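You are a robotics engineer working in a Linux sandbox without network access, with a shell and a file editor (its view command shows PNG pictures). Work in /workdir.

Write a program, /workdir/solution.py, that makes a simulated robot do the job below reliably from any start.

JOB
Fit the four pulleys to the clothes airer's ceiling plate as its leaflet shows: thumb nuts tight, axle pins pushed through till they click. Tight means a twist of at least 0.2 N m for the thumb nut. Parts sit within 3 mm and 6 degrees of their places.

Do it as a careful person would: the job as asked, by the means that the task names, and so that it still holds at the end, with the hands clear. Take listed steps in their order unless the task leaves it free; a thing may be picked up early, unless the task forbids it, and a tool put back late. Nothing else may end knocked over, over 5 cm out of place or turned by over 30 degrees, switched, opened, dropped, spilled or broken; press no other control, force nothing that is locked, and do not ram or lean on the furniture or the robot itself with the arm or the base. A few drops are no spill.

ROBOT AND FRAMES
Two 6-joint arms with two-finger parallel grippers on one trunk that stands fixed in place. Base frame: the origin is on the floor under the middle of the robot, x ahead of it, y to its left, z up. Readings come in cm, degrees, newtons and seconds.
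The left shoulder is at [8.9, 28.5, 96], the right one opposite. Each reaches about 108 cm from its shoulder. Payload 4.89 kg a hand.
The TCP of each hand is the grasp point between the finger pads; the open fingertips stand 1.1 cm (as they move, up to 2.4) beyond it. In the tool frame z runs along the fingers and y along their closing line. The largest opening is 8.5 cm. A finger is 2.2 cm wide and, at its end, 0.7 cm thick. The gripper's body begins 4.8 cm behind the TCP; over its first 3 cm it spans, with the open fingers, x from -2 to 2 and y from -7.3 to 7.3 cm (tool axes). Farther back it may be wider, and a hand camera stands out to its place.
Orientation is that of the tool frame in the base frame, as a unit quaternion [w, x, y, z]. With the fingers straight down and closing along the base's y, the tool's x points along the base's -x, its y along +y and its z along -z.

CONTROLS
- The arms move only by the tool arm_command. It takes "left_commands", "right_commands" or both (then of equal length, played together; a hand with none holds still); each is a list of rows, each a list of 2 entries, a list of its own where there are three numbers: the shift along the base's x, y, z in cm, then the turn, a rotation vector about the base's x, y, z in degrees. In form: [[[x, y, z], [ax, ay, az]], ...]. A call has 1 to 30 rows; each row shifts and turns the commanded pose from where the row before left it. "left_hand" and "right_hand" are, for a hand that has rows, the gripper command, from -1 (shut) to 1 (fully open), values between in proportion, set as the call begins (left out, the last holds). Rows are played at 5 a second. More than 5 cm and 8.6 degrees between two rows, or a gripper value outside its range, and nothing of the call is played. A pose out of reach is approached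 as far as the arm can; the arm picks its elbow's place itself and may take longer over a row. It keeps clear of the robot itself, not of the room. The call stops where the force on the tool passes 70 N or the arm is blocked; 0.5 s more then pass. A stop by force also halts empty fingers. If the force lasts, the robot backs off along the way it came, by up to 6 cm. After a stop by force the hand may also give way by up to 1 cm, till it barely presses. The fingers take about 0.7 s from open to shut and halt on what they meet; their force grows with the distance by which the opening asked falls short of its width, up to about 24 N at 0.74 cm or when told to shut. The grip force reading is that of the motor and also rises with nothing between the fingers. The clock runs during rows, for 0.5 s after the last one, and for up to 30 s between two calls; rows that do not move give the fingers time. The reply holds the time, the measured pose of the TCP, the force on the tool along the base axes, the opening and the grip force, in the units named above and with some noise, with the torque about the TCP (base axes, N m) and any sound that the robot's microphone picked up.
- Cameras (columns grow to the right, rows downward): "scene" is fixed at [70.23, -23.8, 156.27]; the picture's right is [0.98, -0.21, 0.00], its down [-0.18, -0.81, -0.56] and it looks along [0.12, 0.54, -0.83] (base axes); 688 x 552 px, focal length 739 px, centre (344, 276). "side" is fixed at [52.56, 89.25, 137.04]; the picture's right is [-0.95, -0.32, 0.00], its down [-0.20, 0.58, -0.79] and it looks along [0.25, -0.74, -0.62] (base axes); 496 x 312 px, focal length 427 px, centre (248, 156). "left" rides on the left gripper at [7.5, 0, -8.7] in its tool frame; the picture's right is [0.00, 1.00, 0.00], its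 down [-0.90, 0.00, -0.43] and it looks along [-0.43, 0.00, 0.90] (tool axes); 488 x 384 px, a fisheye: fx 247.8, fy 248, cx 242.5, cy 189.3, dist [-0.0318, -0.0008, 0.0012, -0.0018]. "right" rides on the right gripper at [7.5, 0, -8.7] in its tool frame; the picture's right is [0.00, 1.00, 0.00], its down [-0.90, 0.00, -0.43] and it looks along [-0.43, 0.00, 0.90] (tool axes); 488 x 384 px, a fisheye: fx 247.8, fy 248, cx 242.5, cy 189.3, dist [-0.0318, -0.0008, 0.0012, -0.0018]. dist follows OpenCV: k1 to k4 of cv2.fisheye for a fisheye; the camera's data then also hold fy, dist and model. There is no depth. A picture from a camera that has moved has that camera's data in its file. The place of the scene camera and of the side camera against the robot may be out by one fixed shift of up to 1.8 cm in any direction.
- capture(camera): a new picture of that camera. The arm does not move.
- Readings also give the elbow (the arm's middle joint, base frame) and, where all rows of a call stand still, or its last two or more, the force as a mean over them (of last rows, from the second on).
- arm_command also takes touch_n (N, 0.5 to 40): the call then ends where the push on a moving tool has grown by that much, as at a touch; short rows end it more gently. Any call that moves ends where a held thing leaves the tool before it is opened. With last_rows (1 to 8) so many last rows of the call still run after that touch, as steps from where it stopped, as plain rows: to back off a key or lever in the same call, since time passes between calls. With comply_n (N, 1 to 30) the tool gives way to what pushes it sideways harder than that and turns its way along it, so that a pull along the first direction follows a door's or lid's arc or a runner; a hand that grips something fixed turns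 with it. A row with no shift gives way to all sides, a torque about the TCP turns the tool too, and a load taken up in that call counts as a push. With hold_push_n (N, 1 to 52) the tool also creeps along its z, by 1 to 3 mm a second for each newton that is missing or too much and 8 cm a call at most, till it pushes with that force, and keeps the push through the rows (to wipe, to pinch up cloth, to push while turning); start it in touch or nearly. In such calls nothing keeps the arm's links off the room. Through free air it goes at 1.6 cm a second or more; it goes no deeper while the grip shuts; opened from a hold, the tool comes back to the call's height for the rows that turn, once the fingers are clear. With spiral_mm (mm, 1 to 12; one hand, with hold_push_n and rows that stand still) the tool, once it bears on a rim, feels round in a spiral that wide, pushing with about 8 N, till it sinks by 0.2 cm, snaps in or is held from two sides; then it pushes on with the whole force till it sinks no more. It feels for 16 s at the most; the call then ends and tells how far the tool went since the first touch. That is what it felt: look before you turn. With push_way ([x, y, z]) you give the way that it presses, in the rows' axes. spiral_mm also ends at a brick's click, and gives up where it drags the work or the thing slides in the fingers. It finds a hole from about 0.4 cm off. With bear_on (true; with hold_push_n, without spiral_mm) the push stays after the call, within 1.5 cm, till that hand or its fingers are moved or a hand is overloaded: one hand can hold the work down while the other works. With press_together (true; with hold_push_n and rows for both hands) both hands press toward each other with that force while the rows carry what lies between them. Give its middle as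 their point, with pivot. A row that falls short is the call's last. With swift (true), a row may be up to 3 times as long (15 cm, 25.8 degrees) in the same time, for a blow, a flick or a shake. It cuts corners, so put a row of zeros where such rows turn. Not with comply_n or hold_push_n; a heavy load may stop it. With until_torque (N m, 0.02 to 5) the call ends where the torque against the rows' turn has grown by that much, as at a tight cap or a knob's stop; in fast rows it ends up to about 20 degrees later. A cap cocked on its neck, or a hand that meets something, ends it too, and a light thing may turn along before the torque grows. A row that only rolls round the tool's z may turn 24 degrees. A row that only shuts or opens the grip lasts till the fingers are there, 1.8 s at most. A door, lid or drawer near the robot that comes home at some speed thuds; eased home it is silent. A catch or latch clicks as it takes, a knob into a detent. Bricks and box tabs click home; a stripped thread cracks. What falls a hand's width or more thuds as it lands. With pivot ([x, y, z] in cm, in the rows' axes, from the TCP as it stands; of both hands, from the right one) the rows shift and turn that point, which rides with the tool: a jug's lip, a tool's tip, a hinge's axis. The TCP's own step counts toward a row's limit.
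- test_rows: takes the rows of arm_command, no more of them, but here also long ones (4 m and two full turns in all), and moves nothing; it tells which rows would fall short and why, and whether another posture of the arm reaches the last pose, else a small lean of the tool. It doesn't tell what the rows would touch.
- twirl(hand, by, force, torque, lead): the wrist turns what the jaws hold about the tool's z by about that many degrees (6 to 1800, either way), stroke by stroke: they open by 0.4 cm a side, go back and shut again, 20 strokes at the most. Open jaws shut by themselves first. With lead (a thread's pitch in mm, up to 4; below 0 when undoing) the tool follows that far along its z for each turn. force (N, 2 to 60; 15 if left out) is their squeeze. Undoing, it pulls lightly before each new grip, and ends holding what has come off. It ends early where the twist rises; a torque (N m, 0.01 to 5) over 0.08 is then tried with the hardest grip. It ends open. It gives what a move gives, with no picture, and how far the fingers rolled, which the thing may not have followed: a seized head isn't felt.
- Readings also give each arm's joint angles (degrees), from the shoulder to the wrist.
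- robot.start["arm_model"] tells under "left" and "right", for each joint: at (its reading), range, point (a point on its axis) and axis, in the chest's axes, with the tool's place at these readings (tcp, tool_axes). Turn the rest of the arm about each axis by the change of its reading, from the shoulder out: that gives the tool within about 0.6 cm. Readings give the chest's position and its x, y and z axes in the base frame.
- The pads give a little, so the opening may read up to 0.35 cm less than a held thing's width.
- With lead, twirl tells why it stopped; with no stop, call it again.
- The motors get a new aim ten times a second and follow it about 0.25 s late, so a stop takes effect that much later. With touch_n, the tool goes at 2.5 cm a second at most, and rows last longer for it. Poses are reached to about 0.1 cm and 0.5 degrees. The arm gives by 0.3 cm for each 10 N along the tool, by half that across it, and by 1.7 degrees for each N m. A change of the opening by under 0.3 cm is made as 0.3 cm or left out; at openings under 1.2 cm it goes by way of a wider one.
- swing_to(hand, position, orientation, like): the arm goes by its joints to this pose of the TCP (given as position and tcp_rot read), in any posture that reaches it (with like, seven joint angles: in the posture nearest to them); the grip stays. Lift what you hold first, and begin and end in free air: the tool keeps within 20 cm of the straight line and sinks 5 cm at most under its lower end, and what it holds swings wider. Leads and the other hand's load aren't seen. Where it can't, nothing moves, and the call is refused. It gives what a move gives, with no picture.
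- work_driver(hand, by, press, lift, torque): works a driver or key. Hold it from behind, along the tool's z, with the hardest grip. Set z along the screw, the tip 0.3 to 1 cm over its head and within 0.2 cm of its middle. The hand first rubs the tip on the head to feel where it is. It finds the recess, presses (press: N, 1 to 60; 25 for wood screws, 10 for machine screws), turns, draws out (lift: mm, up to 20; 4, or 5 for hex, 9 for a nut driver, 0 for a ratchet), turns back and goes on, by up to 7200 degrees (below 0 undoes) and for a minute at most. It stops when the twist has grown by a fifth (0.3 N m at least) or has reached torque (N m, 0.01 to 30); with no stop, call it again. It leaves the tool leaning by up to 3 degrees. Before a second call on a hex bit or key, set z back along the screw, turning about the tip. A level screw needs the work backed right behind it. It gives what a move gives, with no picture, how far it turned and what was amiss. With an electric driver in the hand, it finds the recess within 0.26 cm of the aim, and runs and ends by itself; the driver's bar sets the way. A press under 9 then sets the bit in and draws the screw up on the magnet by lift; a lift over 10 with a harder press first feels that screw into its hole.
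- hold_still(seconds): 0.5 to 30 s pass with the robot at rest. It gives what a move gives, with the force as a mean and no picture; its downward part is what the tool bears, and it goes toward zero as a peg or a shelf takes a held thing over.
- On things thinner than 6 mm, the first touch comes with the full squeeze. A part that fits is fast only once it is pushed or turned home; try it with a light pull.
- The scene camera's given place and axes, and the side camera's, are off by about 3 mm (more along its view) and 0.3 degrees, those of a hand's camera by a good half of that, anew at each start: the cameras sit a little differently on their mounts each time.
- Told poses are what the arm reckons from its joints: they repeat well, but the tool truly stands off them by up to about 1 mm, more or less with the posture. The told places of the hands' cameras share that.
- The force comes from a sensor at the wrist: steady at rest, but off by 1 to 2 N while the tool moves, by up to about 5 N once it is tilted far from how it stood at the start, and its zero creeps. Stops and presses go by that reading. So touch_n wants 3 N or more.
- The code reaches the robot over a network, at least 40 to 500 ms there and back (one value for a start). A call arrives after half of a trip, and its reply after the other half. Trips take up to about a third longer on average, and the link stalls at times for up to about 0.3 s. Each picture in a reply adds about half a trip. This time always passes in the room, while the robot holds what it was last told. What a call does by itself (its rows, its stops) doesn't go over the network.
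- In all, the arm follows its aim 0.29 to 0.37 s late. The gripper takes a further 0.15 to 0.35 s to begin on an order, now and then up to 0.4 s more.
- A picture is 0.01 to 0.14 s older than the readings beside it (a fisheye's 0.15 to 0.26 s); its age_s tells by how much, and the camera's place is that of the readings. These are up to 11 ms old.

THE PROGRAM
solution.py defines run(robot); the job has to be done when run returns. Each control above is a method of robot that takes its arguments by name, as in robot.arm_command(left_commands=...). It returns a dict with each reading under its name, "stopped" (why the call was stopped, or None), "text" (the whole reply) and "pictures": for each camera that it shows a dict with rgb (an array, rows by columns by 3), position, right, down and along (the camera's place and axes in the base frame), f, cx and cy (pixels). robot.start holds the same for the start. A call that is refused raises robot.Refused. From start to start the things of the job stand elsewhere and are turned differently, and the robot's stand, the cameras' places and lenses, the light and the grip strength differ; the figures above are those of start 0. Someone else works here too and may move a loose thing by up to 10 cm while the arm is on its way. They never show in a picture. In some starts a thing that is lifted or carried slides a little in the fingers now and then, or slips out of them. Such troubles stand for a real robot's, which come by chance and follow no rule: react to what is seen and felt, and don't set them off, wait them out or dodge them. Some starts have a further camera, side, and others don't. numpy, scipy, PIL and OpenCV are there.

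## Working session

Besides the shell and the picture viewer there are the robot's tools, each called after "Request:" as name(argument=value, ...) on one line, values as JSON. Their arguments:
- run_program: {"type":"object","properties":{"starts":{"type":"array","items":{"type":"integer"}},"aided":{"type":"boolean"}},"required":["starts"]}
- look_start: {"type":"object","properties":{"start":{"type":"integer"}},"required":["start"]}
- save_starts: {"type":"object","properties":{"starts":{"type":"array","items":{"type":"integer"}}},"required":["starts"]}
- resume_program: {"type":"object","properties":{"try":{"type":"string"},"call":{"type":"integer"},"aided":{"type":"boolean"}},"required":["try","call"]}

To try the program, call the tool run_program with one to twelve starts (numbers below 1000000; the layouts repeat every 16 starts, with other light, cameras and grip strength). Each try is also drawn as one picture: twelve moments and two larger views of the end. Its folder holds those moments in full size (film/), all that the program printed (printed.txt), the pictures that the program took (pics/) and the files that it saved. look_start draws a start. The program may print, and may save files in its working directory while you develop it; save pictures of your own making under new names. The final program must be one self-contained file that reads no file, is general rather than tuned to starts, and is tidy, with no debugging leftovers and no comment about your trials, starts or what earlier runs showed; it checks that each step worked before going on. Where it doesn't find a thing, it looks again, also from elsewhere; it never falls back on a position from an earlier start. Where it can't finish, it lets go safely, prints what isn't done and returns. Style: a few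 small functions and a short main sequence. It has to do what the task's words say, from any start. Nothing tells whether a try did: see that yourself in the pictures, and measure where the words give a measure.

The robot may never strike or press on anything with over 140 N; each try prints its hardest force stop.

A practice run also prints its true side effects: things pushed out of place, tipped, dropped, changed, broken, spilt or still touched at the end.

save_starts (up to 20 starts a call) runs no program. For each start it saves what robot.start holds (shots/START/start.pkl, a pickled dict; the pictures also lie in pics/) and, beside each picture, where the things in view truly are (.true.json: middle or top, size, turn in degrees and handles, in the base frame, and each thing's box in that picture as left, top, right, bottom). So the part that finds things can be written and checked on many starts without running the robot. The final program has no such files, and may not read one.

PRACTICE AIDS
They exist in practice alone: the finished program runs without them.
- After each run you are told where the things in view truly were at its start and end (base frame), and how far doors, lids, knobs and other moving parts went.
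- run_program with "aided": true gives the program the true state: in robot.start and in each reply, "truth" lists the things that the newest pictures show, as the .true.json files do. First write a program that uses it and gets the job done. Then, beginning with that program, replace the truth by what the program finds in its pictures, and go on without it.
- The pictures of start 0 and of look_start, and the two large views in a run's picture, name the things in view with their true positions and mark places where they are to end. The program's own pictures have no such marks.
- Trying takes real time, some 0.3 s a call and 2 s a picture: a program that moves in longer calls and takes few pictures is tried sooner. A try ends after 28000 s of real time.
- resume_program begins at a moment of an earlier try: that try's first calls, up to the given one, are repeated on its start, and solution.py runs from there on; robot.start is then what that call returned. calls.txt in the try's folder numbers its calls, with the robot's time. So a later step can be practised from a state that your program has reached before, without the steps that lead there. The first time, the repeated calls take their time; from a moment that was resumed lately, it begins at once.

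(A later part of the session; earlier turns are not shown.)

```bash
cd /workdir; ls; cat build.sh resume.sh; md5sum solution.py dev/final_028.py; cat src/g_job.py
```

```text
build.sh
dev
pics
resume.sh
runs
shots
solution.py
src
src_old19
src_old20
src_old21
src_old22
src_old23
start0
v
#!/bin/sh
# dev: with logging; final: without
cd /workdir/src
if [ "$1" = final ]; then cat [a-g]_*.py | grep -v '  # dev$' > ../solution.py; else cat [a-g]_*.py z_dev.py $2 > ../solution.py; fi
python - <<'PY'
import ast,re
s=open('/workdir/solution.py').read()
s=re.sub(r'\n+(# -{20})',r'\n\n\n\1',s); s=re.sub(r'\n{4,}','\n\n\n',s)
ast.parse(s); open('/workdir/solution.py','w').write(s)
PY
#!/bin/sh
# resume.sh RUN CALL COUNT [extra.py]: build a dev program that goes on from that step
cd /workdir
python - "$@" <<'PY'
import sys,pickle,base64
st=pickle.load(open(f'runs/{sys.argv[1]}/states.pkl','rb'))[int(sys.argv[2])]
open('src/zz_resume.txt','w').write(f"\nRESUME = {base64.b64encode(st)!r}\nCOUNT = {sys.argv[3]}\n"+(open(sys.argv[4]).read() if len(sys.argv)>4 else ''))
PY
./build.sh dev zz_resume.txt
fb465b19bf86940c87f8b06a3d09760d  solution.py
37a684af9eb9f5af4f611185c896f9a7  dev/final_028.py


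# ---------------------------------------------------------------- the steps of the leaflet

THREAD = 1800   # a nut takes somewhat more than this turn to go down its stud


def see_plate(arm, bench, pose, opening=None):
    """Take the hand to a pose by the plate and see the plate anew from there. If it is not where
    it was, find it from higher up and follow it. Gives the view."""
    offset = inv(bench.plate) @ pose
    for least in (0.7, 0.5, 0.5):
        if arm.load:
            carry(arm, bench, bench.plate @ offset @ arm.load.held)
        else:
            arm.go(bench.plate @ offset, opening)
        if bench.fit_plate(view := arm.look(), bench.plate, least):
            return view
        arm.shift(8 * Z)
        arm.go(frame(at(bench.plate) + [2, 0, 20], attitude(bench.skew())))
        view, yaws = arm.look(), heading(bench.plate) + np.arange(-60, 60, 2)
        guess = scan(view, plate_outline, at(bench.plate), 14, yaws, 0.3)[0][1]
        require(bench.fit_plate(view, guess, 0.55, (6, 3, 2)), "the plate is not to be seen")
    raise Setback("the plate does not stay in its place")


def put_on(left, right, bench, part, station):
    """Put a yoke, a nut or a wheel in its place from above."""
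    goal = bench.home(part, station)
    approach, slack = {YOKE: (1.9, 0.25), NUT: (1.1, 0.25), WHEEL: (3.0, 0.6)}[part]
    take(left, bench, *look_closely(left, bench, part, supply(left, right, bench, part, goal), goal))
    check_held(left, see_plate(left, bench, raised(goal @ inv(left.load.held), approach + 1.2)))
    target = bench.home(part, station) @ inv(left.load.held)
    shifts = asides(Z, turn(RANDOM.uniform(0, 360) * Z) @ X)[:4]
    require(any(lower(left, frame(shift) @ target, approach) < slack for shift in shifts),
            f"the {part.name} did not go down into its place")
    bench.lost = at(bench.home(part, station), part.middle)
    let_go(left, left.load.opening())
    view = see_plate(left, bench, left.pose())
    _, quality = refine([view], part.outline, bench.home(part, station), [0.3, 0.3, 0, 0, 0, 2])
    log('placed', part.name, at(inv(bench.home(part, station)) @ _), quality)  # dev
    truth(left, part, None, 'placed', bench.home(part, station))  # dev
    require(quality > 0.35, f"the {part.name} is not in its place")
    bench.fitted.add((part, station))
    bench.lost = None


def require_fitted(bench, part, station, there):
    if not there:
        bench.fitted.remove((part, station))
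        bench.lost = at(bench.home(part, station), part.middle)
        raise Setback(f"the {part.name} is missing from its place")


def over_nut(bench, station, yaw):
    """The tool's pose for turning a nut, with the fingertips clear of the yoke's foot."""
    return frame(at(bench.station(station), [4.6, 0, 3.05]), attitude(bench.skew() + yaw))


def see_nut(arm, bench, station, yaw):
    return see_plate(arm, bench, raised(over_nut(bench, station, yaw), 5), 3.7)


def nut_depth(arm, bench, station):
    """How far a nut is seen to have gone down its stud; 0 if it is not seen there."""
    view, top = see_nut(arm, bench, station, -75), bench.home(NUT, station)
    fits = [refine([view], nut_outline, raised(top, -depth), [0.05, 0.05, 0.15, 0, 0, 0],
                   windows=(2.5, 2)) for depth in (0.6, 0.3, 0)]
    log('  nut', np.array([[top[2, 3] - pose[2, 3], q] for pose, q in fits]).ravel())  # dev
    pose, quality = max(fits, key=lambda fit: fit[1])
    return top[2, 3] - pose[2, 3] if quality > 0.4 else 0


def pinch_nut(arm, bench, station):
    """Grip the nut. Gives the shift after which the hand no longer drags the plate sideways."""
    unloaded = arm.read("ft_force")
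    require_fitted(bench, NUT, station, arm.grip(0) > 1.5)
    log('  pinch', at(arm.pose()), arm.read('ft_force') - unloaded, arm.read('width'))  # dev
    return arm.give((arm.read("ft_force") - unloaded) * [1, 1, 0])


def reach_down(arm, pose, opening):
    arm.aim(raised(pose, 2), opening)
    arm.shift(-2 * Z, step=0.5, touch_n=6)
    require(arm.pose()[2, 3] - pose[2, 3] < 0.3, "the fingers met something on their way down")


def roll(arm, angle, per_row, shift=0 * Z, opening=None, **options):
    """Roll the wrist. A new opening gets three rows to itself first."""
    count = int(abs(angle) / per_row) + 1
    rows = [(0 * Z, 0 * Z)] * (3 * (opening is not None)) + [(shift / count, angle / count * Z)] * count
    return arm.play(rows, opening, **options)


def run_down(arm, bench, station):
    """Spin the nut clockwise down its stud till it stops, and stops again at once in a new grip.
    Tells how far it was turned."""
    def wrist():
        return arm.read("joint angles")[-1]

    see_nut(arm, bench, station, 0)
    pose = raised(over_nut(bench, station, 0), 0.15)
    roll(arm, 72 - wrist(), 23)
    reach_down(arm, frame(at(pose), arm.pose()[:3, :3]), 3.7)
    roll(arm, 90, 23, pinch_nut(arm, bench, station), 3.7)
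    turned, free = 0, True
    for _ in range(16):
        start, was_free = wrist(), free
        sink = -(0.1 + 0.05 * (turned == 0)) * Z
        free = roll(arm, -start - 162, 23 if turned < THREAD and free else 10,
                    pinch_nut(arm, bench, station) + sink, until_torque=0.1)
        stroke = start - wrist()
        turned += stroke
        log('  stroke', turned, free, at(arm.pose()), arm.read('ft_force'), arm.read('ft_torque'))  # dev
        if not free and not was_free and stroke < 45:
            let_go(arm, 3.7)
            truth(arm, NUT, None, 'run down', bench.home(NUT, station))  # dev
            return turned
        roll(arm, 162 - wrist(), 23, -sink if free else (pose[2, 3] - arm.pose()[2, 3]) * Z, 3.7)
    raise Setback("the thumb nut does not run down")


def screw_on(left, right, bench, station):
    if (NUT, station) not in bench.fitted:
        put_on(left, right, bench, NUT, station)
    least = 0.1 if run_down(left, bench, station) > THREAD else 0.25
    require(nut_depth(left, bench, station) > least, "the thumb nut has stuck high on its stud")


def hold_plate(watcher, arm, bench, post):
    """Press the plate down with the shut fingers, leaning away from the other hand."""
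    if arm.post == post:
        return
    park(arm)
    see_plate(watcher, bench, raised(over_nut(bench, STATIONS[0], -30), 8))
    (x, left, bearing), poses = post, []
    for yaw, pitch in ((bearing, 30), (bearing, 35), (bearing - 20, 35), (bearing - 35, 35)):
        rotation = turn((bench.skew() + yaw) * Z) @ turn(-pitch * Y) @ DOWN
        poses.append(frame(bench.along(x, left) - rotation @ [1.1, 0, 2.37], rotation))
    pose = next((pose for pose in poses if arm.reaches(pose)), poses[-1])
    arm.go(raised(pose, 7), 0)
    arm.aim(raised(pose, 0.8))
    unloaded = arm.read("ft_force")
    arm.shift(-1.3 * Z, step=0.25, touch_n=5)
    log('hold', at(arm.pose()) - at(pose), arm.read('ft_force') - unloaded)  # dev
    require(abs(arm.pose()[2, 3] - pose[2, 3]) < 0.4, "the right hand did not come down on the plate")
    for push in (20, 40, 40, 40):
        arm.shift(arm.give(arm.read("ft_force") - unloaded - push * Z), step=0.25)
    log('  hold', at(arm.pose()) - at(pose), arm.read('ft_force') - unloaded)  # dev
    arm.post = post


def tighten(left, right, bench, station):
    """Twist the nut well past tight, or just tight if the fingers slip on it before that."""
    hold_plate(left, right, bench, (-3.3, -14.9, 90))
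    see_nut(left, bench, station, -75)
    for twist in (0.3, 0.28, 0.25, 0.23, 0.21):
        reach_down(left, over_nut(bench, station, -75), 3.7)
        left.shift(pinch_nut(left, bench, station))
        tight = left.twist(30, twist)
        log('  twist', twist, tight, yaw_and_lean(left.pose())[0] - bench.skew() + 75, left.read('ft_force'), left.reply['stopped'])  # dev
        let_go(left, 3.7)
        truth(left, NUT, None, 'twisted', bench.home(NUT, station))  # dev
        if tight:
            return
    raise Setback("the thumb nut does not get tight")


def astride(arm, bench, station):
    """The tool's pose with the fingertips on either side of a yoke, just over its axle. It leans
    about the axle if the arm's reach calls for that."""
    side = np.sign(bench.plate[0, 0])
    rotation = turn(-8 * Y) @ turn(-90 * side * Z) @ DOWN
    upright = frame([0.4, 0, 0.39] - 2.2 * rotation[:, 2], rotation)
    poses = [spun(bench.home(PIN, station), -lean * side * X) @ upright for lean in (0, 10, 20)]
    return next((pose for pose in poses if arm.reaches(pose, 5)), poses[-1])


def see_yoke(arm, bench, station):
    see_plate(arm, bench, raised(astride(arm, bench, station), 5), 5.7)


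def before_cheek(bench, station):
    """The pin's pose drawn back clear of the cheek, and rolled away from the right hand."""
    return bench.home(PIN, station) @ frame(-3.1 * X, turn(-20 * np.sign(bench.plate[0, 0]) * X))


def push_pin(arm, start, home):
    """Push the pin toward its catch, too gently to drag the plate. Tells whether it got there."""
    arm.aim(start @ inv(arm.load.held))
    axis, unloaded, stalls = home[:3, 0], arm.read("ft_force"), 0
    for _ in range(24):
        force = arm.read("ft_force") - unloaded
        push, short = -force @ axis, (at(home) - at(arm.pose() @ arm.load.held)) @ axis
        stalls = stalls + 1 if push > 6 else 0
        log('  pin', short, force @ home[:3, :3], at(inv(home) @ arm.pose() @ arm.load.held))  # dev
        if short < 0.9 or stalls >= (1 if short < 1.15 else 3):
            break
        arm.shift(arm.give((8.5 - push) * axis + 0.7 * (force + push * axis)), step=0.13)
    arm.shift(arm.give(force))
    return short < 1.25


def insert_pin(arm, bench, station, pose):
    """Put a pin through the cheeks and the wheel as far as its catch."""
    see_yoke(arm, bench, station)
    home, place, arm.heard_click = bench.home(PIN, station), before_cheek(bench, station), False
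    arm.shift(3 * Z)
    take(arm, bench, *look_closely(arm, bench, PIN, pose, place))
    carry(arm, bench, raised(place @ frame(-0.8 * X), 1))
    check_held(arm, arm.look())
    if not any(push_pin(arm, frame(aside) @ place, home) for aside in asides(home[:3, 0], Z)):
        arm.go(place @ frame(-X) @ inv(arm.load.held))
        raise Setback("the axle pin did not go through")
    arm.load, bench.lost = None, None
    bench.fitted.add((PIN, station))
    arm.grip(2.4)
    arm.shift(-5 * arm.pose()[:3, 2])
    truth(arm, PIN, None, 'inserted', bench.home(PIN, station))  # dev


def click_pin(arm, bench, station):
    """Squeeze the pin home between one finger on its head and one on the far cheek. That finger
    may end on the pin's tip instead; then the click has to tell."""
    see_yoke(arm, bench, station)
    reach_down(arm, astride(arm, bench, station), 5.7)
    for advance, opening in ((0.15, 4.5), (0.25, 4.0), (0.15, 0), (0.05, 0)):
        arm.play([(advance / 2 * bench.plate[:3, 0], 0 * Z)] * 2 + [(0 * Z, 0 * Z)], opening)
        log('  squeeze', arm.read('width'), arm.read('grasp_force'), arm.read('ft_force'))  # dev
    width = arm.read("width")
    let_go(arm, 5.2)
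    truth(arm, PIN, None, 'clicked', bench.home(PIN, station))  # dev
    require_fitted(bench, PIN, station, width > 2.7)
    require(width < (3.75 if arm.heard_click else 3.5), "the axle pin did not click home")


def fit_pin(left, right, bench, station):
    post = (3.5, -7.2, 65) if station > 0 else (3.3, -14.9, 90)
    if (PIN, station) not in bench.fitted:
        pose = supply(left, right, bench, PIN, before_cheek(bench, station))
        hold_plate(left, right, bench, post)
        insert_pin(left, bench, station, pose)
    hold_plate(left, right, bench, post)
    click_pin(left, bench, station)


# ---------------------------------------------------------------- main sequence

def draw_back(left, right, bench):
    """Put back what the hands hold, or note where it fell, and take them clear."""
    for arm in (left, right):
        try:
            if arm.load:
                bench.lost = at(arm.pose() @ arm.load.held, arm.load.part.middle)
                if not arm.slipped():
                    set_down(arm, bench, arm.load.tool @ arm.load.held)
        except Setback:
            bench.lost = at(arm.pose(), FINGER * Z)
        if arm.pose()[2, 3] < BENCH[2] + 16 and not arm.post:
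            let_go(arm, max(arm.read("width"), arm.load.width if arm.load else 0) + 1.2)
        arm.load = None
    park(right)


def leaflet():
    """The steps in their order: what each is called, its function and what that is told."""
    yield "find the plate and the parts", survey
    for number, station in enumerate(STATIONS, 1):
        yield f"set yoke {number}", put_on, YOKE, station
    for number, station in enumerate(STATIONS, 1):
        yield f"screw thumb nut {number} on", screw_on, station
    for number, station in enumerate(STATIONS, 1):
        yield f"tighten thumb nut {number}", tighten, station
    yield "free the plate", draw_back
    for number, station in enumerate(STATIONS, 1):
        yield f"set wheel {number}", put_on, WHEEL, station
    for number, station in enumerate(STATIONS, 1):
        yield f"fit axle pin {number}", fit_pin, station


def run(robot):
    dev_start(robot)  # dev
    left, right, bench = Arm(robot, "left"), Arm(robot, "right"), Bench()
    steps, setbacks = list(leaflet()), 0
    steps = dev_resume(steps, left, right, bench)  # dev
    while steps and setbacks < 5:
        name, step, *arguments = steps[0]
        dev_step(steps, left, right, bench)  # dev
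        try:
            if setbacks:
                draw_back(left, right, bench)
            step(left, right, bench, *arguments)
            steps, setbacks = steps[1:], 0
        except (Setback, robot.Refused) as setback:
            print(f"While trying to {name}: {setback}.")
            log('SETBACK', name, setback)  # dev
            setbacks += 1
    with suppress(Setback, robot.Refused):
        draw_back(left, right, bench)
        park(left)
    if steps:
        print("Not done:", ", ".join(step[0] for step in steps))
    else:
        print("All four pulleys are fitted, the nuts tight and the pins home.")
    dev_end(robot)  # dev
```

```bash
cd /workdir; ./build.sh final; md5sum solution.py; cat src/d_arm.py; cat src/z_dev.py; cat dev/t_tw.py
```

```text
37a684af9eb9f5af4f611185c896f9a7  solution.py

# ---------------------------------------------------------------- arms

FINGER = 2.3   # how far the fingertips stand beyond the TCP
PARKED = {"left": frame((55, 40, 100), DOWN), "right": frame((38, -26, 100), DOWN)}


class Setback(Exception):
    """A step did not work out and has to be begun again."""


def require(condition, complaint):
    if not condition:
        raise Setback(complaint)


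def attitude(yaw, lean=(0, 0, 0)):
    """The tool pointing down, turned by yaw about the vertical and then tipped by `lean`."""
    return turn(lean) @ turn(yaw * Z) @ DOWN


def yaw_and_lean(pose):
    fingers = pose[:3, 2]
    lean = unit(np.cross(-Z, fingers)) * np.degrees(np.arccos(np.clip(-fingers[2], -1, 1)))
    return heading(turn(-lean) @ pose[:3, :3] @ DOWN), lean


def hand_points(opening):
    """Points on the fingers, the gripper's body, the wrist and the camera, in the tool's frame."""
    fingers = [(x, side * (opening / 2 + y), z) for x in np.linspace(-1.1, 1.1, 5) for side in (-1, 1)
               for y, z in ((0, FINGER), (0.7, FINGER), (0, 1.5), (0.7, 1.5), (0, 0.7), (0.8, 0.7),
                            (0, -0.3), (1.2, -0.3), (2.2, -1.7), (3.2, -3.2))]
    body = product((-2, 2), np.linspace(-7.3, 7.3, 9), (-4.8, -7.8))
    wrist = product((-4.5, 4.5), (-4.5, 0, 4.5), (-12, -16, -20, -25, -30))
    camera = product((5.5, 9.5), (-2, 2), (-8, -11))
    return np.array([*fingers, *body, *wrist, *camera])


class Arm:
    def __init__(self, robot, hand):
        self.robot, self.hand, self.reply = robot, hand, robot.start
        self.mount = np.zeros(6)
        self.load = None   # the Grip on the part that it holds
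        self.post = None   # where it holds the plate down
        self.heard_click = False
        model, joints = robot.start["arm_model"][hand], [0, 1, 3, 4, 5, 6]
        chest = frame(robot.start["chest position"], np.transpose(robot.start["chest axes"]))
        self.rest, self.ranges = (np.array(model[key])[joints] for key in ("at", "range"))
        self.pivots = at(chest, model["point"])[joints]
        self.axes = unit(np.array(model["axis"])[joints] @ chest[:3, :3].T)
        self.rest_pose = chest @ frame(model["tcp"], np.transpose(model["tool_axes"]))

    def read(self, name):
        return np.array(self.reply[f"{self.hand}_{name}"])

    def pose(self):
        w, *xyz = self.read("tcp_rot")
        return frame(self.read("position"), Rotation.from_quat([*xyz, w]).as_matrix())

    def links(self, angles):
        """The joints' pivots and axes, and the tool's pose, at these joint angles."""
        chain, pivots, axes = np.eye(4), [], []
        for pivot, axis, angle in zip(self.pivots, self.axes, angles - self.rest):
            pivots.append(at(chain, pivot))
            axes.append(chain[:3, :3] @ axis)
            chain = chain @ frame(pivot, turn(angle * axis)) @ frame(-pivot)
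        return np.array(pivots), np.array(axes), chain @ self.rest_pose

    def joints_for(self, target):
        """Joint angles that reach the pose, or None."""
        angles = self.rest.astype(float)
        for _ in range(16):
            pivots, axes, tool = self.links(angles)
            miss = np.r_[at(target) - at(tool), 0.35 * turn_of((target @ inv(tool))[:3, :3])]
            if norm(miss) < 0.02:
                return np.r_[angles[:5], wrap(angles[5])]
            gains = np.vstack([np.cross(axes, at(tool) - pivots).T, 20 * axes.T])
            step = np.degrees(np.linalg.solve(gains.T @ gains + 0.3 * np.eye(6), gains.T @ miss))
            angles += step * min(1, 25 / abs(step[:5]).max())
            angles[2] = max(angles[2], 2)
        return None

    def reaches(self, target, headroom=7):
        """Whether the arm gets to the pose and straight above it, with the elbow still bent and
        the wrist's joints well over the bench."""
        for height in (0, headroom):
            angles = self.joints_for(raised(target, height))
            if (angles is None or angles[2] < 13 or self.links(angles)[0][3:5, 2].min() < BENCH[2] + 10
                    or (abs(angles - self.ranges.mean(1)) > np.ptp(self.ranges, axis=1) / 2 - 2).any()):
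                return False
        return True

    def unwound(self, yaw, angles):
        """The yaw plus the whole turns with which the wrist joint stands at its angle."""
        return yaw + 360 * round((angles[[0, -1]] @ self.axes[[0, -1], 2] - yaw) / 360)

    def play(self, rows, opening=None, **options):
        """Play rows of (shift, turn). Tells whether they ran to their end."""
        if opening is not None:
            options[f"{self.hand}_hand"] = float(np.clip(opening / 4.25 - 1, -1, 1))
        for first in range(0, len(rows), 30):
            options[f"{self.hand}_commands"] = np.array(rows[first:first + 30], float).tolist()
            self.reply = self.robot.arm_command(**options)
            self.heard_click |= "snap" in self.reply["text"]
            if self.reply["stopped"]:
                require(not self.slipped(), "the part slipped out of the fingers")
                return False
        return True

    def slipped(self):
        lost = "left the tool" in (self.reply["stopped"] or "")
        return self.load is not None and (lost or abs(self.read("width") - self.load.width) > 0.45)

    def shift(self, way, step=4.5, **options):
        count = int(norm(way) / step) + 1
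        return self.play([(way / count, 0 * Z)] * count, **options)

    def grip(self, opening):
        self.play([(0 * Z, 0 * Z)] * 2, opening)
        return float(self.read("width"))

    def twist(self, angle, torque):
        """Turn what the fingers pinch clockwise. Tells whether it took that torque (N m)."""
        self.reply = self.robot.twirl(hand=self.hand, by=angle, torque=torque, force=60)
        return "rose to the torque asked" in self.reply["text"]

    def path(self, target, step=4.5):
        """Poses on the straight way to the target, a row apart."""
        start, angles = self.pose(), self.joints_for(target)
        require(angles is not None, "a pose is out of reach")
        (yaw0, lean0), (yaw1, lean1) = yaw_and_lean(start), yaw_and_lean(target)
        yaw0, yaw1 = self.unwound(yaw0, self.read("joint angles")), self.unwound(yaw1, angles)
        length, angle = norm(at(target) - at(start)), abs(yaw1 - yaw0) + norm(lean1 - lean0)
        knots = np.linspace([*at(start), yaw0, *lean0], [*at(target), yaw1, *lean1],
                            int(max(length / step, angle / 8.4)) + 2)
        return [frame(knot[:3], attitude(knot[3], knot[4:])) for knot in knots]

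    def follow(self, poses, opening=None):
        rows = [(at(b) - at(a), turn_of((b @ inv(a))[:3, :3])) for a, b in zip(poses, poses[1:])]
        require(self.play(rows + [(0 * Z, 0 * Z)], opening), "the arm was stopped on its way")
        require(norm(at(self.pose()) - at(poses[-1])) < 1, "the arm fell short")

    def go(self, target, opening=None):
        self.follow(self.path(target), opening)

    def aim(self, target, opening=None):
        """Go to the pose and take out what the arm then still stands off."""
        for _ in range(3):
            self.go(target, opening)
            miss, opening = inv(target) @ self.pose(), None
            if norm(at(miss)) < 0.06 and norm(turn_of(miss[:3, :3])) < 0.4:
                break

    def give(self, force):
        """How far the arm gives under a force on the tool."""
        fingers = self.pose()[:3, 2]
        return 0.028 * force + 0.012 * (force @ fingers) * fingers

    def look(self):
        picture = self.robot.capture(camera=self.hand)["pictures"][self.hand]
        return View(picture, 0 if self.load else float(self.read("width")), self.mount)



# DEV-ONLY
DEV = {}
np.set_printoptions(suppress=True, linewidth=200, precision=2)
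def log(*a):
    t = DEV.get('time', 0)
    s = ' '.join(f'{x:.2f}' if isinstance(x, (float, np.floating)) else str(x)[:110] for x in a)
    with open('log.txt', 'a') as f: f.write(f"{t:7.1f} #{DEV.get('n', 0):4d} {s}\n")
    if a[0] == 'SETBACK': DEV['set'].append(f"{t:.0f} {s[8:70]}")
def dev_start(robot):
    DEV.update(robot=robot, n=0, set=[], truth=None)
    for name in ('arm_command', 'capture', 'twirl'):
        def wrapped(f=getattr(robot, name), **k):
            r = f(**k); DEV['n'] += 1; DEV['time'] = r.get('time', DEV.get('time', 0))
            if r.get('truth') is not None and 'pictures' in r and r['pictures']: DEV['truth'] = r['truth']
            t = r.get('text', '')
            if 'heard' in t: log('   HEARD', t.split('heard')[1].split('\n')[0][:60])
            if r.get('stopped') and 'as was asked' not in r['stopped'] and 'amount asked' not in r['stopped']: log('   STOPPED', r['stopped'][:110], r['stopped'][110:220])
            return r
        setattr(robot, name, wrapped)
def dev_end(robot):
    print('END', DEV['time'])
def truth(arm, part, held, tag, home=None):
    if 'truth' not in DEV['robot'].start: return
    if tag not in ('held', 'placed', 'hover'): DEV['robot'].capture(camera=arm.hand)
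    T = DEV['truth']; T = T['things'] if isinstance(T, dict) else T
    ref = arm.pose() @ held if home is None else home
    off = {YOKE: [2.475, 0, 1.7], PIN: [1.37, 0, 0]}.get(part, [0, 0, 0])
    c = [t for t in T if part.name in t['name']]
    if not c: return log('   TRUE', tag, 'none')
    t = min(c, key=lambda t: norm(at(ref, off) - t['centre']))
    log('   TRUE', tag, part.name, at(inv(ref), t['centre']) - off, 'yaw', t['yaw'] if part is NUT else wrap(t['yaw'] + 90 - heading(ref), 180), 'tilt', t['tilt'], t['foot_top_z'])

import pickle, base64
RESUME = None
NAMED = {p.name: p for p in PARTS}
def dev_step(steps, left, right, bench):
    b = dict(bench.__dict__)
    for k in ('loose', 'laid_out'): b[k] = {p.name: x for p, x in b[k].items()}
    b['fitted'] = [(p.name, s) for p, s in b['fitted']]
    load = left.load and (left.load.part.name, *left.load[1:])
    state = dict(left=len(steps), n=DEV['n'], mounts=(left.mount, right.mount), bench=b, post=right.post, load=load)
    DEV.setdefault('states', {})[DEV['n']] = pickle.dumps(state)
    pickle.dump(DEV['states'], open('states.pkl', 'wb'))
    log('STEP', steps[0][0])
def dev_load(state, bench):
    b = state['bench']
    for k in ('loose', 'laid_out'): b[k] = {NAMED[p]: x for p, x in b[k].items()}
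    b['fitted'] = {(NAMED[p], s) for p, s in b['fitted']}
    bench.__dict__.update(b)
def dev_resume(steps, left, right, bench):
    if not RESUME: return steps
    state = pickle.loads(base64.b64decode(RESUME))
    left.mount[:], right.mount[:] = state['mounts']
    DEV['n'], right.post = state['n'], state['post']
    dev_load(state, bench)
    if state['load']:
        left.load = Grip(NAMED[state['load'][0]], *state['load'][1:])
        draw_back(left, right, bench)
    return steps[-state['left']:][:COUNT]

_resume = dev_resume
def still(arm, n=6):
    arm.play([(0 * Z, 0 * Z)] * n)
    return arm.read('ft_torque'), arm.read('ft_force')
def curve(left, right, bench, station, height, yaw, steps=16, step=4):
    hold_plate(left, right, bench, (-3.3, -14.9, 90))
    see_nut(left, bench, station, yaw)
    reach_down(left, raised(over_nut(bench, station, yaw), height - 3.05), 3.7)
    t0, f0 = still(left)
    left.shift(pinch_nut(left, bench, station))
    t, f = still(left)
    log('CURVE', station, height, yaw, 'grip', left.read('grasp_force'), 't0', t0, 'after pinch', t - t0, f - f0)
    for k in range(steps):
        roll(left, -step, 2)
        t, f = still(left, 4)
        log('   ', (k + 1) * step, t - t0, f - f0, left.read('width'))
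    let_go(left, 3.7)
    truth(left, NUT, None, 'twisted', bench.home(NUT, station))
def dev_resume(steps, left, right, bench):
    steps = _resume(steps, left, right, bench)
    return steps[:9] + [("curve", curve, -10.8, 3.05, -75), ("curve", curve, -10.8, 2.9, -75), ("curve", curve, -10.8, 3.3, -75),
                        ("curve", curve, -3.6, 3.05, -75), ("curve", curve, -3.6, 3.05, -20)]
```

```bash
cd /workdir; ls runs | tail -20; ls runs/029_start456; tail -120 runs/029_start456/log.txt
```

```text
027_start443
027_start444
027_start445
027_start446
027_start447
027_start450
027_start453
028_start448
028_start449
028_start451
028_start452
028_start454
028_start455
028_start456
028_start457
028_start458
028_start461
028_start466
028_start469
029_start456
calls.txt
film
film.png
log.txt
pics
printed.txt
solution.py
states.pkl
  550.1 # 283   stroke 1296.40 True [79.16  8.52 75.6 ] [0.  0.4 2.3] [-0.08  0.    0.03]
  556.8 # 285   pinch [79.13  8.54 75.67] [-0.2 -0.3 -0.2] 2.54
  560.5 # 286   stroke 1620.30 True [79.11  8.53 75.6 ] [-2.5 -0.5  2.7] [-0.05  0.    0.06]
  567.1 # 288   pinch [79.17  8.53 75.68] [0.5 0.  0.3] 2.57
  570.8 # 289   stroke 1944.70 True [79.18  8.52 75.56] [-0.3  1.  -0.3] [-0.16 -0.07  0.07]
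  577.2 # 291   pinch [79.11  8.55 75.68] [-0.6 -0.1  0. ] 2.57
  582.5 # 292   stroke 2159.90 False [79.17  8.49 75.6 ] [-0.3  0.7  0.2] [-0.06 -0.03 -0.06]
  587.7 # 294   pinch [79.22  8.49 75.76] [0.6 1.3 0.3] 2.57
  588.7 # 295   stroke 2163.20 False [79.22  8.48 75.76] [ 1.   0.4 -0.9] [-0.02  0.06 -0.15]
  591.5 # 298    TRUE run down thumb nut [-0.09  0.1  -0.67] yaw -171.00 tilt 0 [72.7, 74.1]
  597.9 # 300 plate [76.82 19.31 72.47] 0.55 1.00
  597.9 # 300   nut [0.54 0.83 0.47 0.9  0.05 0.23]
  597.9 # 300 STEP curve
  600.1 # 302 plate [76.81 19.32 72.47] 0.50 1.00
  609.7 # 307 hold [ 0.01 -0.   -0.13] [ 0.2 -0.1  1.7]
  614.5 # 311   hold [-0.02 -0.03 -0.15] [-2.  -2.  38.2]
  616.6 # 313 plate [76.8  19.34 72.47] 0.57 0.98
  626.7 # 319   pinch [79.19  8.44 75.58] [-4.2 -1.3  0.2] 2.57
  629.5 # 321 CURVE -10.80 3.05 -75 grip 24.6 t0 [-0.12  0.18  0.02] after pinch [0.08 0.07 0.04] [-2.  -2.4  0.6]
  632.3 # 323     4 [ 0.05 -0.19  0.05] [ 0.6  1.8 -0.1] 2.61
  635.1 # 325     8 [ 0.06 -0.06  0.06] [ 3.1  0.7 -0.6] 2.61
  638.0 # 327     12 [ 0.15 -0.15  0.03] [ 1.5  0.2 -1.2] 2.61
  641.6 # 329     16 [ 0.05 -0.08 -0.01] [-2.9 -1.5 -0.3] 2.57
  644.5 # 331     20 [ 0.16 -0.14 -0.03] [-3.1 -1.5 -1. ] 2.54
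  647.2 # 333     24 [ 0.03 -0.11  0.08] [-2.5 -1.3 -0.5] 2.54
  650.0 # 335     28 [ 0.05 -0.12  0.09] [-3.9 -1.2 -1.4] 2.57
  652.9 # 337     32 [ 0.1  -0.13  0.09] [-1.1  2.5 -0.8] 2.57
  655.6 # 339     36 [ 0.06 -0.28  0.08] [-3.1 -1.5 -0.7] 2.61
  658.5 # 341     40 [ 0.04 -0.19  0.04] [-2.2 -0.4 -1. ] 2.61
  661.3 # 343     44 [ 0.   -0.3   0.03] [-1.3 -1.1 -0.3] 2.61
  664.2 # 345     48 [-0.06 -0.13  0.01] [-3.6 -0.2 -0.6] 2.57
  667.0 # 347     52 [ 0.13 -0.26 -0.05] [-2.3  2.2 -1.3] 2.57
  669.8 # 349     56 [ 0.06 -0.26  0.06] [ 2.5 -0.3 -0.1] 2.54
  672.7 # 351     60 [ 0.09 -0.2   0.11] [-3.3 -2.2 -0.8] 2.54
  675.5 # 353     64 [ 0.02 -0.25  0.11] [ 1.7 -0.6 -0.5] 2.57
  679.2 # 356    TRUE twisted thumb nut [-0.15  0.04 -0.67] yaw -176.00 tilt 0 [72.7, 74.1]
  679.2 # 356 STEP curve
  681.8 # 358 plate [76.84 19.33 72.47] 0.44 1.00
  689.5 # 363   pinch [79.17  8.5  75.36] [-4.2 -0.9  1.3] 2.54
  692.4 # 365 CURVE -10.80 2.90 -75 grip 24.7 t0 [-0.09  0.08  0.02] after pinch [0.03 0.12 0.06] [-2.4 -1.6  1.4]
  695.2 # 367     4 [ 0.11 -0.07  0.09] [-2.8 -1.9 -0.5] 2.57
  698.0 # 369     8 [0.07 0.13 0.09] [-1.9 -2.2 -0.8] 2.57
  700.8 # 371     12 [0.05 0.   0.06] [-2.8 -1.9 -0.6] 2.61
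  703.7 # 373     16 [ 0.03 -0.16  0.05] [-1.8 -0.6 -0.7] 2.61
  706.5 # 375     20 [ 0.02 -0.11 -0.01] [-1.7 -0.7 -0.7] 2.57
  709.3 # 377     24 [ 0.04 -0.02 -0.02] [-3.4 -0.7  0. ] 2.54
  712.1 # 379     28 [0.04 0.   0.07] [-3.2  0.4 -0.7] 2.54
  714.9 # 381     32 [-0.03  0.03  0.14] [-2.   1.4 -0.7] 2.54
  717.7 # 383     36 [ 0.04 -0.12  0.09] [-4.8  1.3 -1.3] 2.57
  720.5 # 385     40 [0.06 0.03 0.06] [-3.4 -1.5 -1.1] 2.61
  723.3 # 387     44 [ 0.03 -0.14  0.07] [ 0.4  2.5 -0.5] 2.61
  726.1 # 389     48 [ 0.09 -0.07  0.03] [-1.8  2.9 -0.9] 2.61
  728.9 # 391     52 [ 0.12  0.12 -0.06] [0.6 2.7 0. ] 2.57
  731.7 # 393     56 [ 0.12  0.06 -0.08] [-0.3  2.7 -0.6] 2.54
  734.5 # 395     60 [-0.14 -0.17  0.06] [-0.3  0.  -1.2] 2.54
  737.5 # 397     64 [0.18 0.05 0.14] [-2.2 -1.8 -0.6] 2.57
  740.3 # 400    TRUE twisted thumb nut [-0.17  0.06 -0.67] yaw -179.00 tilt 0 [72.7, 74.1]
  740.3 # 400 STEP curve
  742.9 # 402 plate [76.84 19.33 72.47] 0.48 1.00
  751.7 # 408   pinch [79.15  8.48 75.79] [-3.6 -0.9  2. ] 2.54
  754.5 # 410 CURVE -10.80 3.30 -75 grip 24.9 t0 [-0.06 -0.07  0.03] after pinch [-0.08  0.06 -0.02] [-1.6 -1.4  1. ]
  757.3 # 412     4 [-0.06  0.09  0.12] [-0.2 -0.7 -1.1] 2.57
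  760.1 # 414     8 [-0.04  0.16  0.11] [ 0.5 -0.8 -0.9] 2.57
  762.9 # 416     12 [-0.07  0.23  0.1 ] [-0.6 -0.4  0. ] 2.61
  765.7 # 418     16 [-0.07  0.19  0.08] [ 0.  -2.2 -1.1] 2.61
  768.5 # 420     20 [-0.04  0.25  0.03] [-1.2  1.5 -1.5] 2.61
  771.3 # 422     24 [0.01 0.24 0.  ] [-2.6  1.4  0.9] 2.57
  775.0 # 424     28 [-0.1   0.07 -0.06] [-0.7  0.5 -0.7] 2.54
  777.8 # 426     32 [-0.05  0.17  0.06] [-0.2 -1.6 -1. ] 2.54
  780.6 # 428     36 [-0.04 -0.14  0.16] [-0.4  2.9 -0.2] 2.57
  783.4 # 430     40 [-0.12  0.14  0.1 ] [-1.1 -0.4 -0.6] 2.57
  786.2 # 432     44 [0.08 0.1  0.1 ] [ 2.3  2.  -0.8] 2.61
  789.0 # 434     48 [0.06 0.1  0.03] [ 0.5 -2.3 -0.5] 2.61
  791.8 # 436     52 [ 0.08  0.05 -0.01] [ 1.5  2.2 -0.3] 2.61
  794.6 # 438     56 [-0.19  0.04 -0.08] [-0.1 -0.3 -0.5] 2.57
  797.5 # 440     60 [-0.08 -0.05 -0.01] [ 3.6  0.4 -1.2] 2.54
  801.1 # 442     64 [0.04 0.18 0.08] [ 0.9 -1.2 -1.2] 2.54
  804.0 # 445    TRUE twisted thumb nut [-0.18  0.05 -0.67] yaw 179.00 tilt 0 [72.7, 74.1]
  804.0 # 445 STEP curve
  806.6 # 447 plate [76.84 19.3  72.47] 0.47 1.00
  813.0 # 451   pinch [79.1  15.74 75.47] [-2.5  0.5  1. ] 2.61
  815.8 # 453 CURVE -3.60 3.05 -75 grip 24.7 t0 [-0.01  0.05  0.02] after pinch [-0.18  0.18  0.03] [-2.9  0.   1.2]
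  818.6 # 455     4 [ 0.02 -0.02  0.05] [-2.8 -1.3  0.6] 2.57
  821.4 # 457     8 [-0.04 -0.02 -0.03] [-3.6  0.6  0.6] 2.57
  824.2 # 459     12 [-0.03 -0.05  0.05] [-2.2 -0.7  0.7] 2.54
  827.0 # 461     16 [-0.03  0.08  0.09] [-2.8  0.9 -0.6] 2.54
  829.8 # 463     20 [-0.01  0.19  0.1 ] [-0.6 -1.  -0.6] 2.57
  832.6 # 465     24 [ 0.06 -0.03  0.14] [-3.3  1.2 -0.4] 2.57
  835.5 # 467     28 [ 0.01 -0.15  0.07] [-3.7  1.   0. ] 2.61
  838.4 # 469     32 [-0.03  0.1   0.05] [-2.5 -0.9  0.7] 2.61
  841.2 # 471     36 [-0.12  0.07 -0.01] [-2.8  2.5  0. ] 2.61
  845.2 # 473     40 [-0.08  0.2  -0.05] [-0.9  0.7 -0.3] 2.57
  848.0 # 475     44 [ 0.01 -0.03 -0.05] [-3.   1.1 -0.1] 2.57
  850.8 # 477     48 [-0.15 -0.09  0.11] [-2.6 -0.6  0.5] 2.54
  853.7 # 479     52 [-0.07 -0.1   0.12] [-4.3  1.9  0.8] 2.57
  856.5 # 481     56 [-0.02  0.12  0.1 ] [-3.4  2.6  0. ] 2.57
  859.3 # 483     60 [-0.06 -0.06  0.11] [-1.9  0.1  0.4] 2.61
  862.1 # 485     64 [ 0.   -0.05  0.1 ] [-0.7  3.   0.7] 2.61
  865.8 # 488    TRUE twisted thumb nut [-0.22  0.08 -0.67] yaw -138.00 tilt 0 [72.7, 74.1]
  865.8 # 488 STEP curve
  869.8 # 490 plate [76.82 19.31 72.47] 0.52 0.94
  878.4 # 496   pinch [79.17 15.69 75.45] [-0.2 -1.1  0. ] 2.61
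  881.2 # 498 CURVE -3.60 3.05 -20 grip 25.4 t0 [-0.12 -0.02  0.01] after pinch [ 0.11  0.03 -0.03] [ 0.  -2.2 -0.5]
  884.0 # 500     4 [ 0.13  0.1  -0.01] [-0.1 -2.8 -0.7] 2.61
  886.8 # 502     8 [ 0.06  0.03 -0.03] [-0.7 -2.4 -0.4] 2.57
  889.6 # 504     12 [0.05 0.04 0.04] [ 0.2 -5.2 -0.5] 2.54
  892.4 # 506     16 [0.02 0.02 0.16] [-0.1 -2.5 -0.3] 2.54
  895.2 # 508     20 [-0.01  0.04  0.15] [-0.9 -2.3 -0.6] 2.57
  898.0 # 510     24 [-0.11 -0.01  0.13] [-1.2 -3.1 -0.4] 2.57
  900.8 # 512     28 [-0.06  0.13  0.1 ] [-0.8 -2.5  0.2] 2.61
  903.6 # 514     32 [-0.05 -0.06  0.1 ] [-2.5 -1.5  0.2] 2.61
  906.5 # 516     36 [-0.06  0.09  0.06] [-4.  -2.9  0.8] 2.61
  909.2 # 518     40 [0.13 0.13 0.  ] [-3.5 -3.4 -0.1] 2.57
  912.0 # 520     44 [-0.09  0.12  0.06] [-4.4 -3.   0.7] 2.54
  914.8 # 522     48 [0.21 0.   0.12] [-3.7 -3.8  0.4] 2.54
  917.6 # 524     52 [ 0.   -0.04  0.14] [-3.9 -3.2  0. ] 2.57
  920.4 # 526     56 [0.04 0.01 0.12] [-2.7 -3.  -0.3] 2.61
  923.2 # 528     60 [-0.07 -0.03  0.09] [-4.3 -1.3  0. ] 2.61
  926.0 # 530     64 [-0.01  0.22  0.05] [-4.4 -1.5  0.6] 2.61
  929.7 # 533    TRUE twisted thumb nut [-0.2   0.07 -0.67] yaw -140.00 tilt 0 [72.7, 74.1]
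```

```bash
cd /workdir; grep -n "twirl" -A1 runs/028_start456/calls.txt | cut -c1-420 | tail -64
```

```text
335-335 698.7 s arm_command
--
345:345 714.8 s twirl
346-346 715.9 s arm_command
--
353:353 730.5 s twirl
354-354 731.6 s arm_command
--
362:362 755.9 s twirl
363-363 757.0 s arm_command
--
369:369 777.6 s twirl
370-370 778.7 s arm_command
--
379:379 794.0 s twirl
380-380 795.1 s arm_command
--
386:386 816.0 s twirl
387-387 817.1 s arm_command
--
397:397 833.2 s twirl
398-398 834.3 s arm_command
--
405:405 848.9 s twirl
406-406 850.0 s arm_command
--
412:412 863.5 s twirl
413-413 864.6 s arm_command
--
420:420 879.2 s twirl
421-421 880.3 s arm_command
--
429:429 897.8 s twirl
430-430 898.9 s arm_command
--
453:453 940.8 s twirl
454-454 941.9 s arm_command
--
460:460 956.1 s twirl
461-461 957.2 s arm_command
--
467:467 970.5 s twirl
468-468 971.6 s arm_command
--
476:476 987.1 s twirl
477-477 988.2 s arm_command
--
483:483 1002.0 s twirl
484-484 1003.1 s arm_command
--
508:508 1046.6 s twirl
509-509 1047.7 s arm_command
--
515:515 1061.0 s twirl
516-516 1062.1 s arm_command
--
524:524 1077.8 s twirl
525-525 1078.9 s arm_command
--
532:532 1102.5 s twirl
533-533 1103.7 s arm_command
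--
540:540 1125.3 s twirl
541-541 1126.4 s arm_command
```

```bash
cd /workdir; for d in runs/027_start4*; do echo $d $(grep -m1 -o "grip [0-9.]*" $d/log.txt); grep "  twist" $d/log.txt | awk '{printf "%s:%s:%s  ", $(NF>0?5:5), $6, $7}'; echo; done; grep "  twist" runs/027_start438/log.txt | head
```

```text
runs/027_start438
0.30:True:-18.72  0.30:True:-27.52  0.30:True:-27.69  0.30:False:-29.82  0.28:True:-5.34  
runs/027_start439
0.30:True:-14.89  0.30:False:-29.95  0.28:True:-7.05  0.30:True:-29.47  0.30:True:-30.01  
runs/027_start440
0.30:True:-18.75  0.30:True:-19.46  0.30:True:-17.86  0.30:True:-24.73  
runs/027_start441
0.30:False:-30.10  0.28:True:-7.50  0.30:False:-30.42  0.28:True:-6.92  0.30:False:-29.98  0.28:True:-12.12  0.30:True:-25.23  
runs/027_start442
0.30:True:-19.89  0.30:False:-29.83  0.28:True:-4.64  0.30:True:-11.49  0.30:True:-17.02  
runs/027_start443
0.30:True:-16.02  0.30:False:-29.97  0.28:True:-6.34  0.30:False:-35.37  0.28:True:-10.24  0.30:False:-29.96  0.28:True:-5.19  
runs/027_start444
0.30:True:-30.45  0.30:True:-29.45  0.30:False:-29.82  0.28:True:-8.32  0.30:True:-21.47  
runs/027_start445
0.30:False:-37.18  0.28:False:-29.64  0.25:True:-27.44  0.30:False:-41.29  0.28:False:-33.94  0.25:True:-21.23  0.30:False:-39.91  0.28:True:-20.28  0.30:False:-30.41  0.28:False:-39.70  0.25:True:-18.14  
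runs/027_start446
0.30:True:-23.45  0.30:True:-19.29  0.30:True:-26.79  0.30:True:-18.63  
runs/027_start447
0.30:True:-12.84  0.30:True:-22.38  0.30:True:-14.34  0.30:True:-18.04  
runs/027_start450
0.30:True:-29.55  0.30:False:-29.98  0.28:True:-4.89  0.30:True:-18.50  0.30:False:-34.03  0.28:True:-10.38  
runs/027_start453
0.30:True:-15.43  0.30:True:-28.50  0.30:False:-31.79  0.28:True:-6.95  0.30:True:-6.60  
  712.8 # 337   twist 0.30 True -18.72 [-0.1  0.3  0.5] the twist at the wrist rose to the torque asked for
  738.0 # 347   twist 0.30 True -27.52 [-0.1  0.3  0.5] the twist at the wrist rose to the torque asked for
  762.6 # 356   twist 0.30 True -27.69 [0.1 0.3 0.3] the twist at the wrist rose to the torque asked for
  781.3 # 367   twist 0.30 False -29.82 [0.4 0.8 0.1] None
  806.1 # 376   twist 0.28 True -5.34 [0.5 0.2 0.3] the twist at the wrist rose to the torque asked for
```

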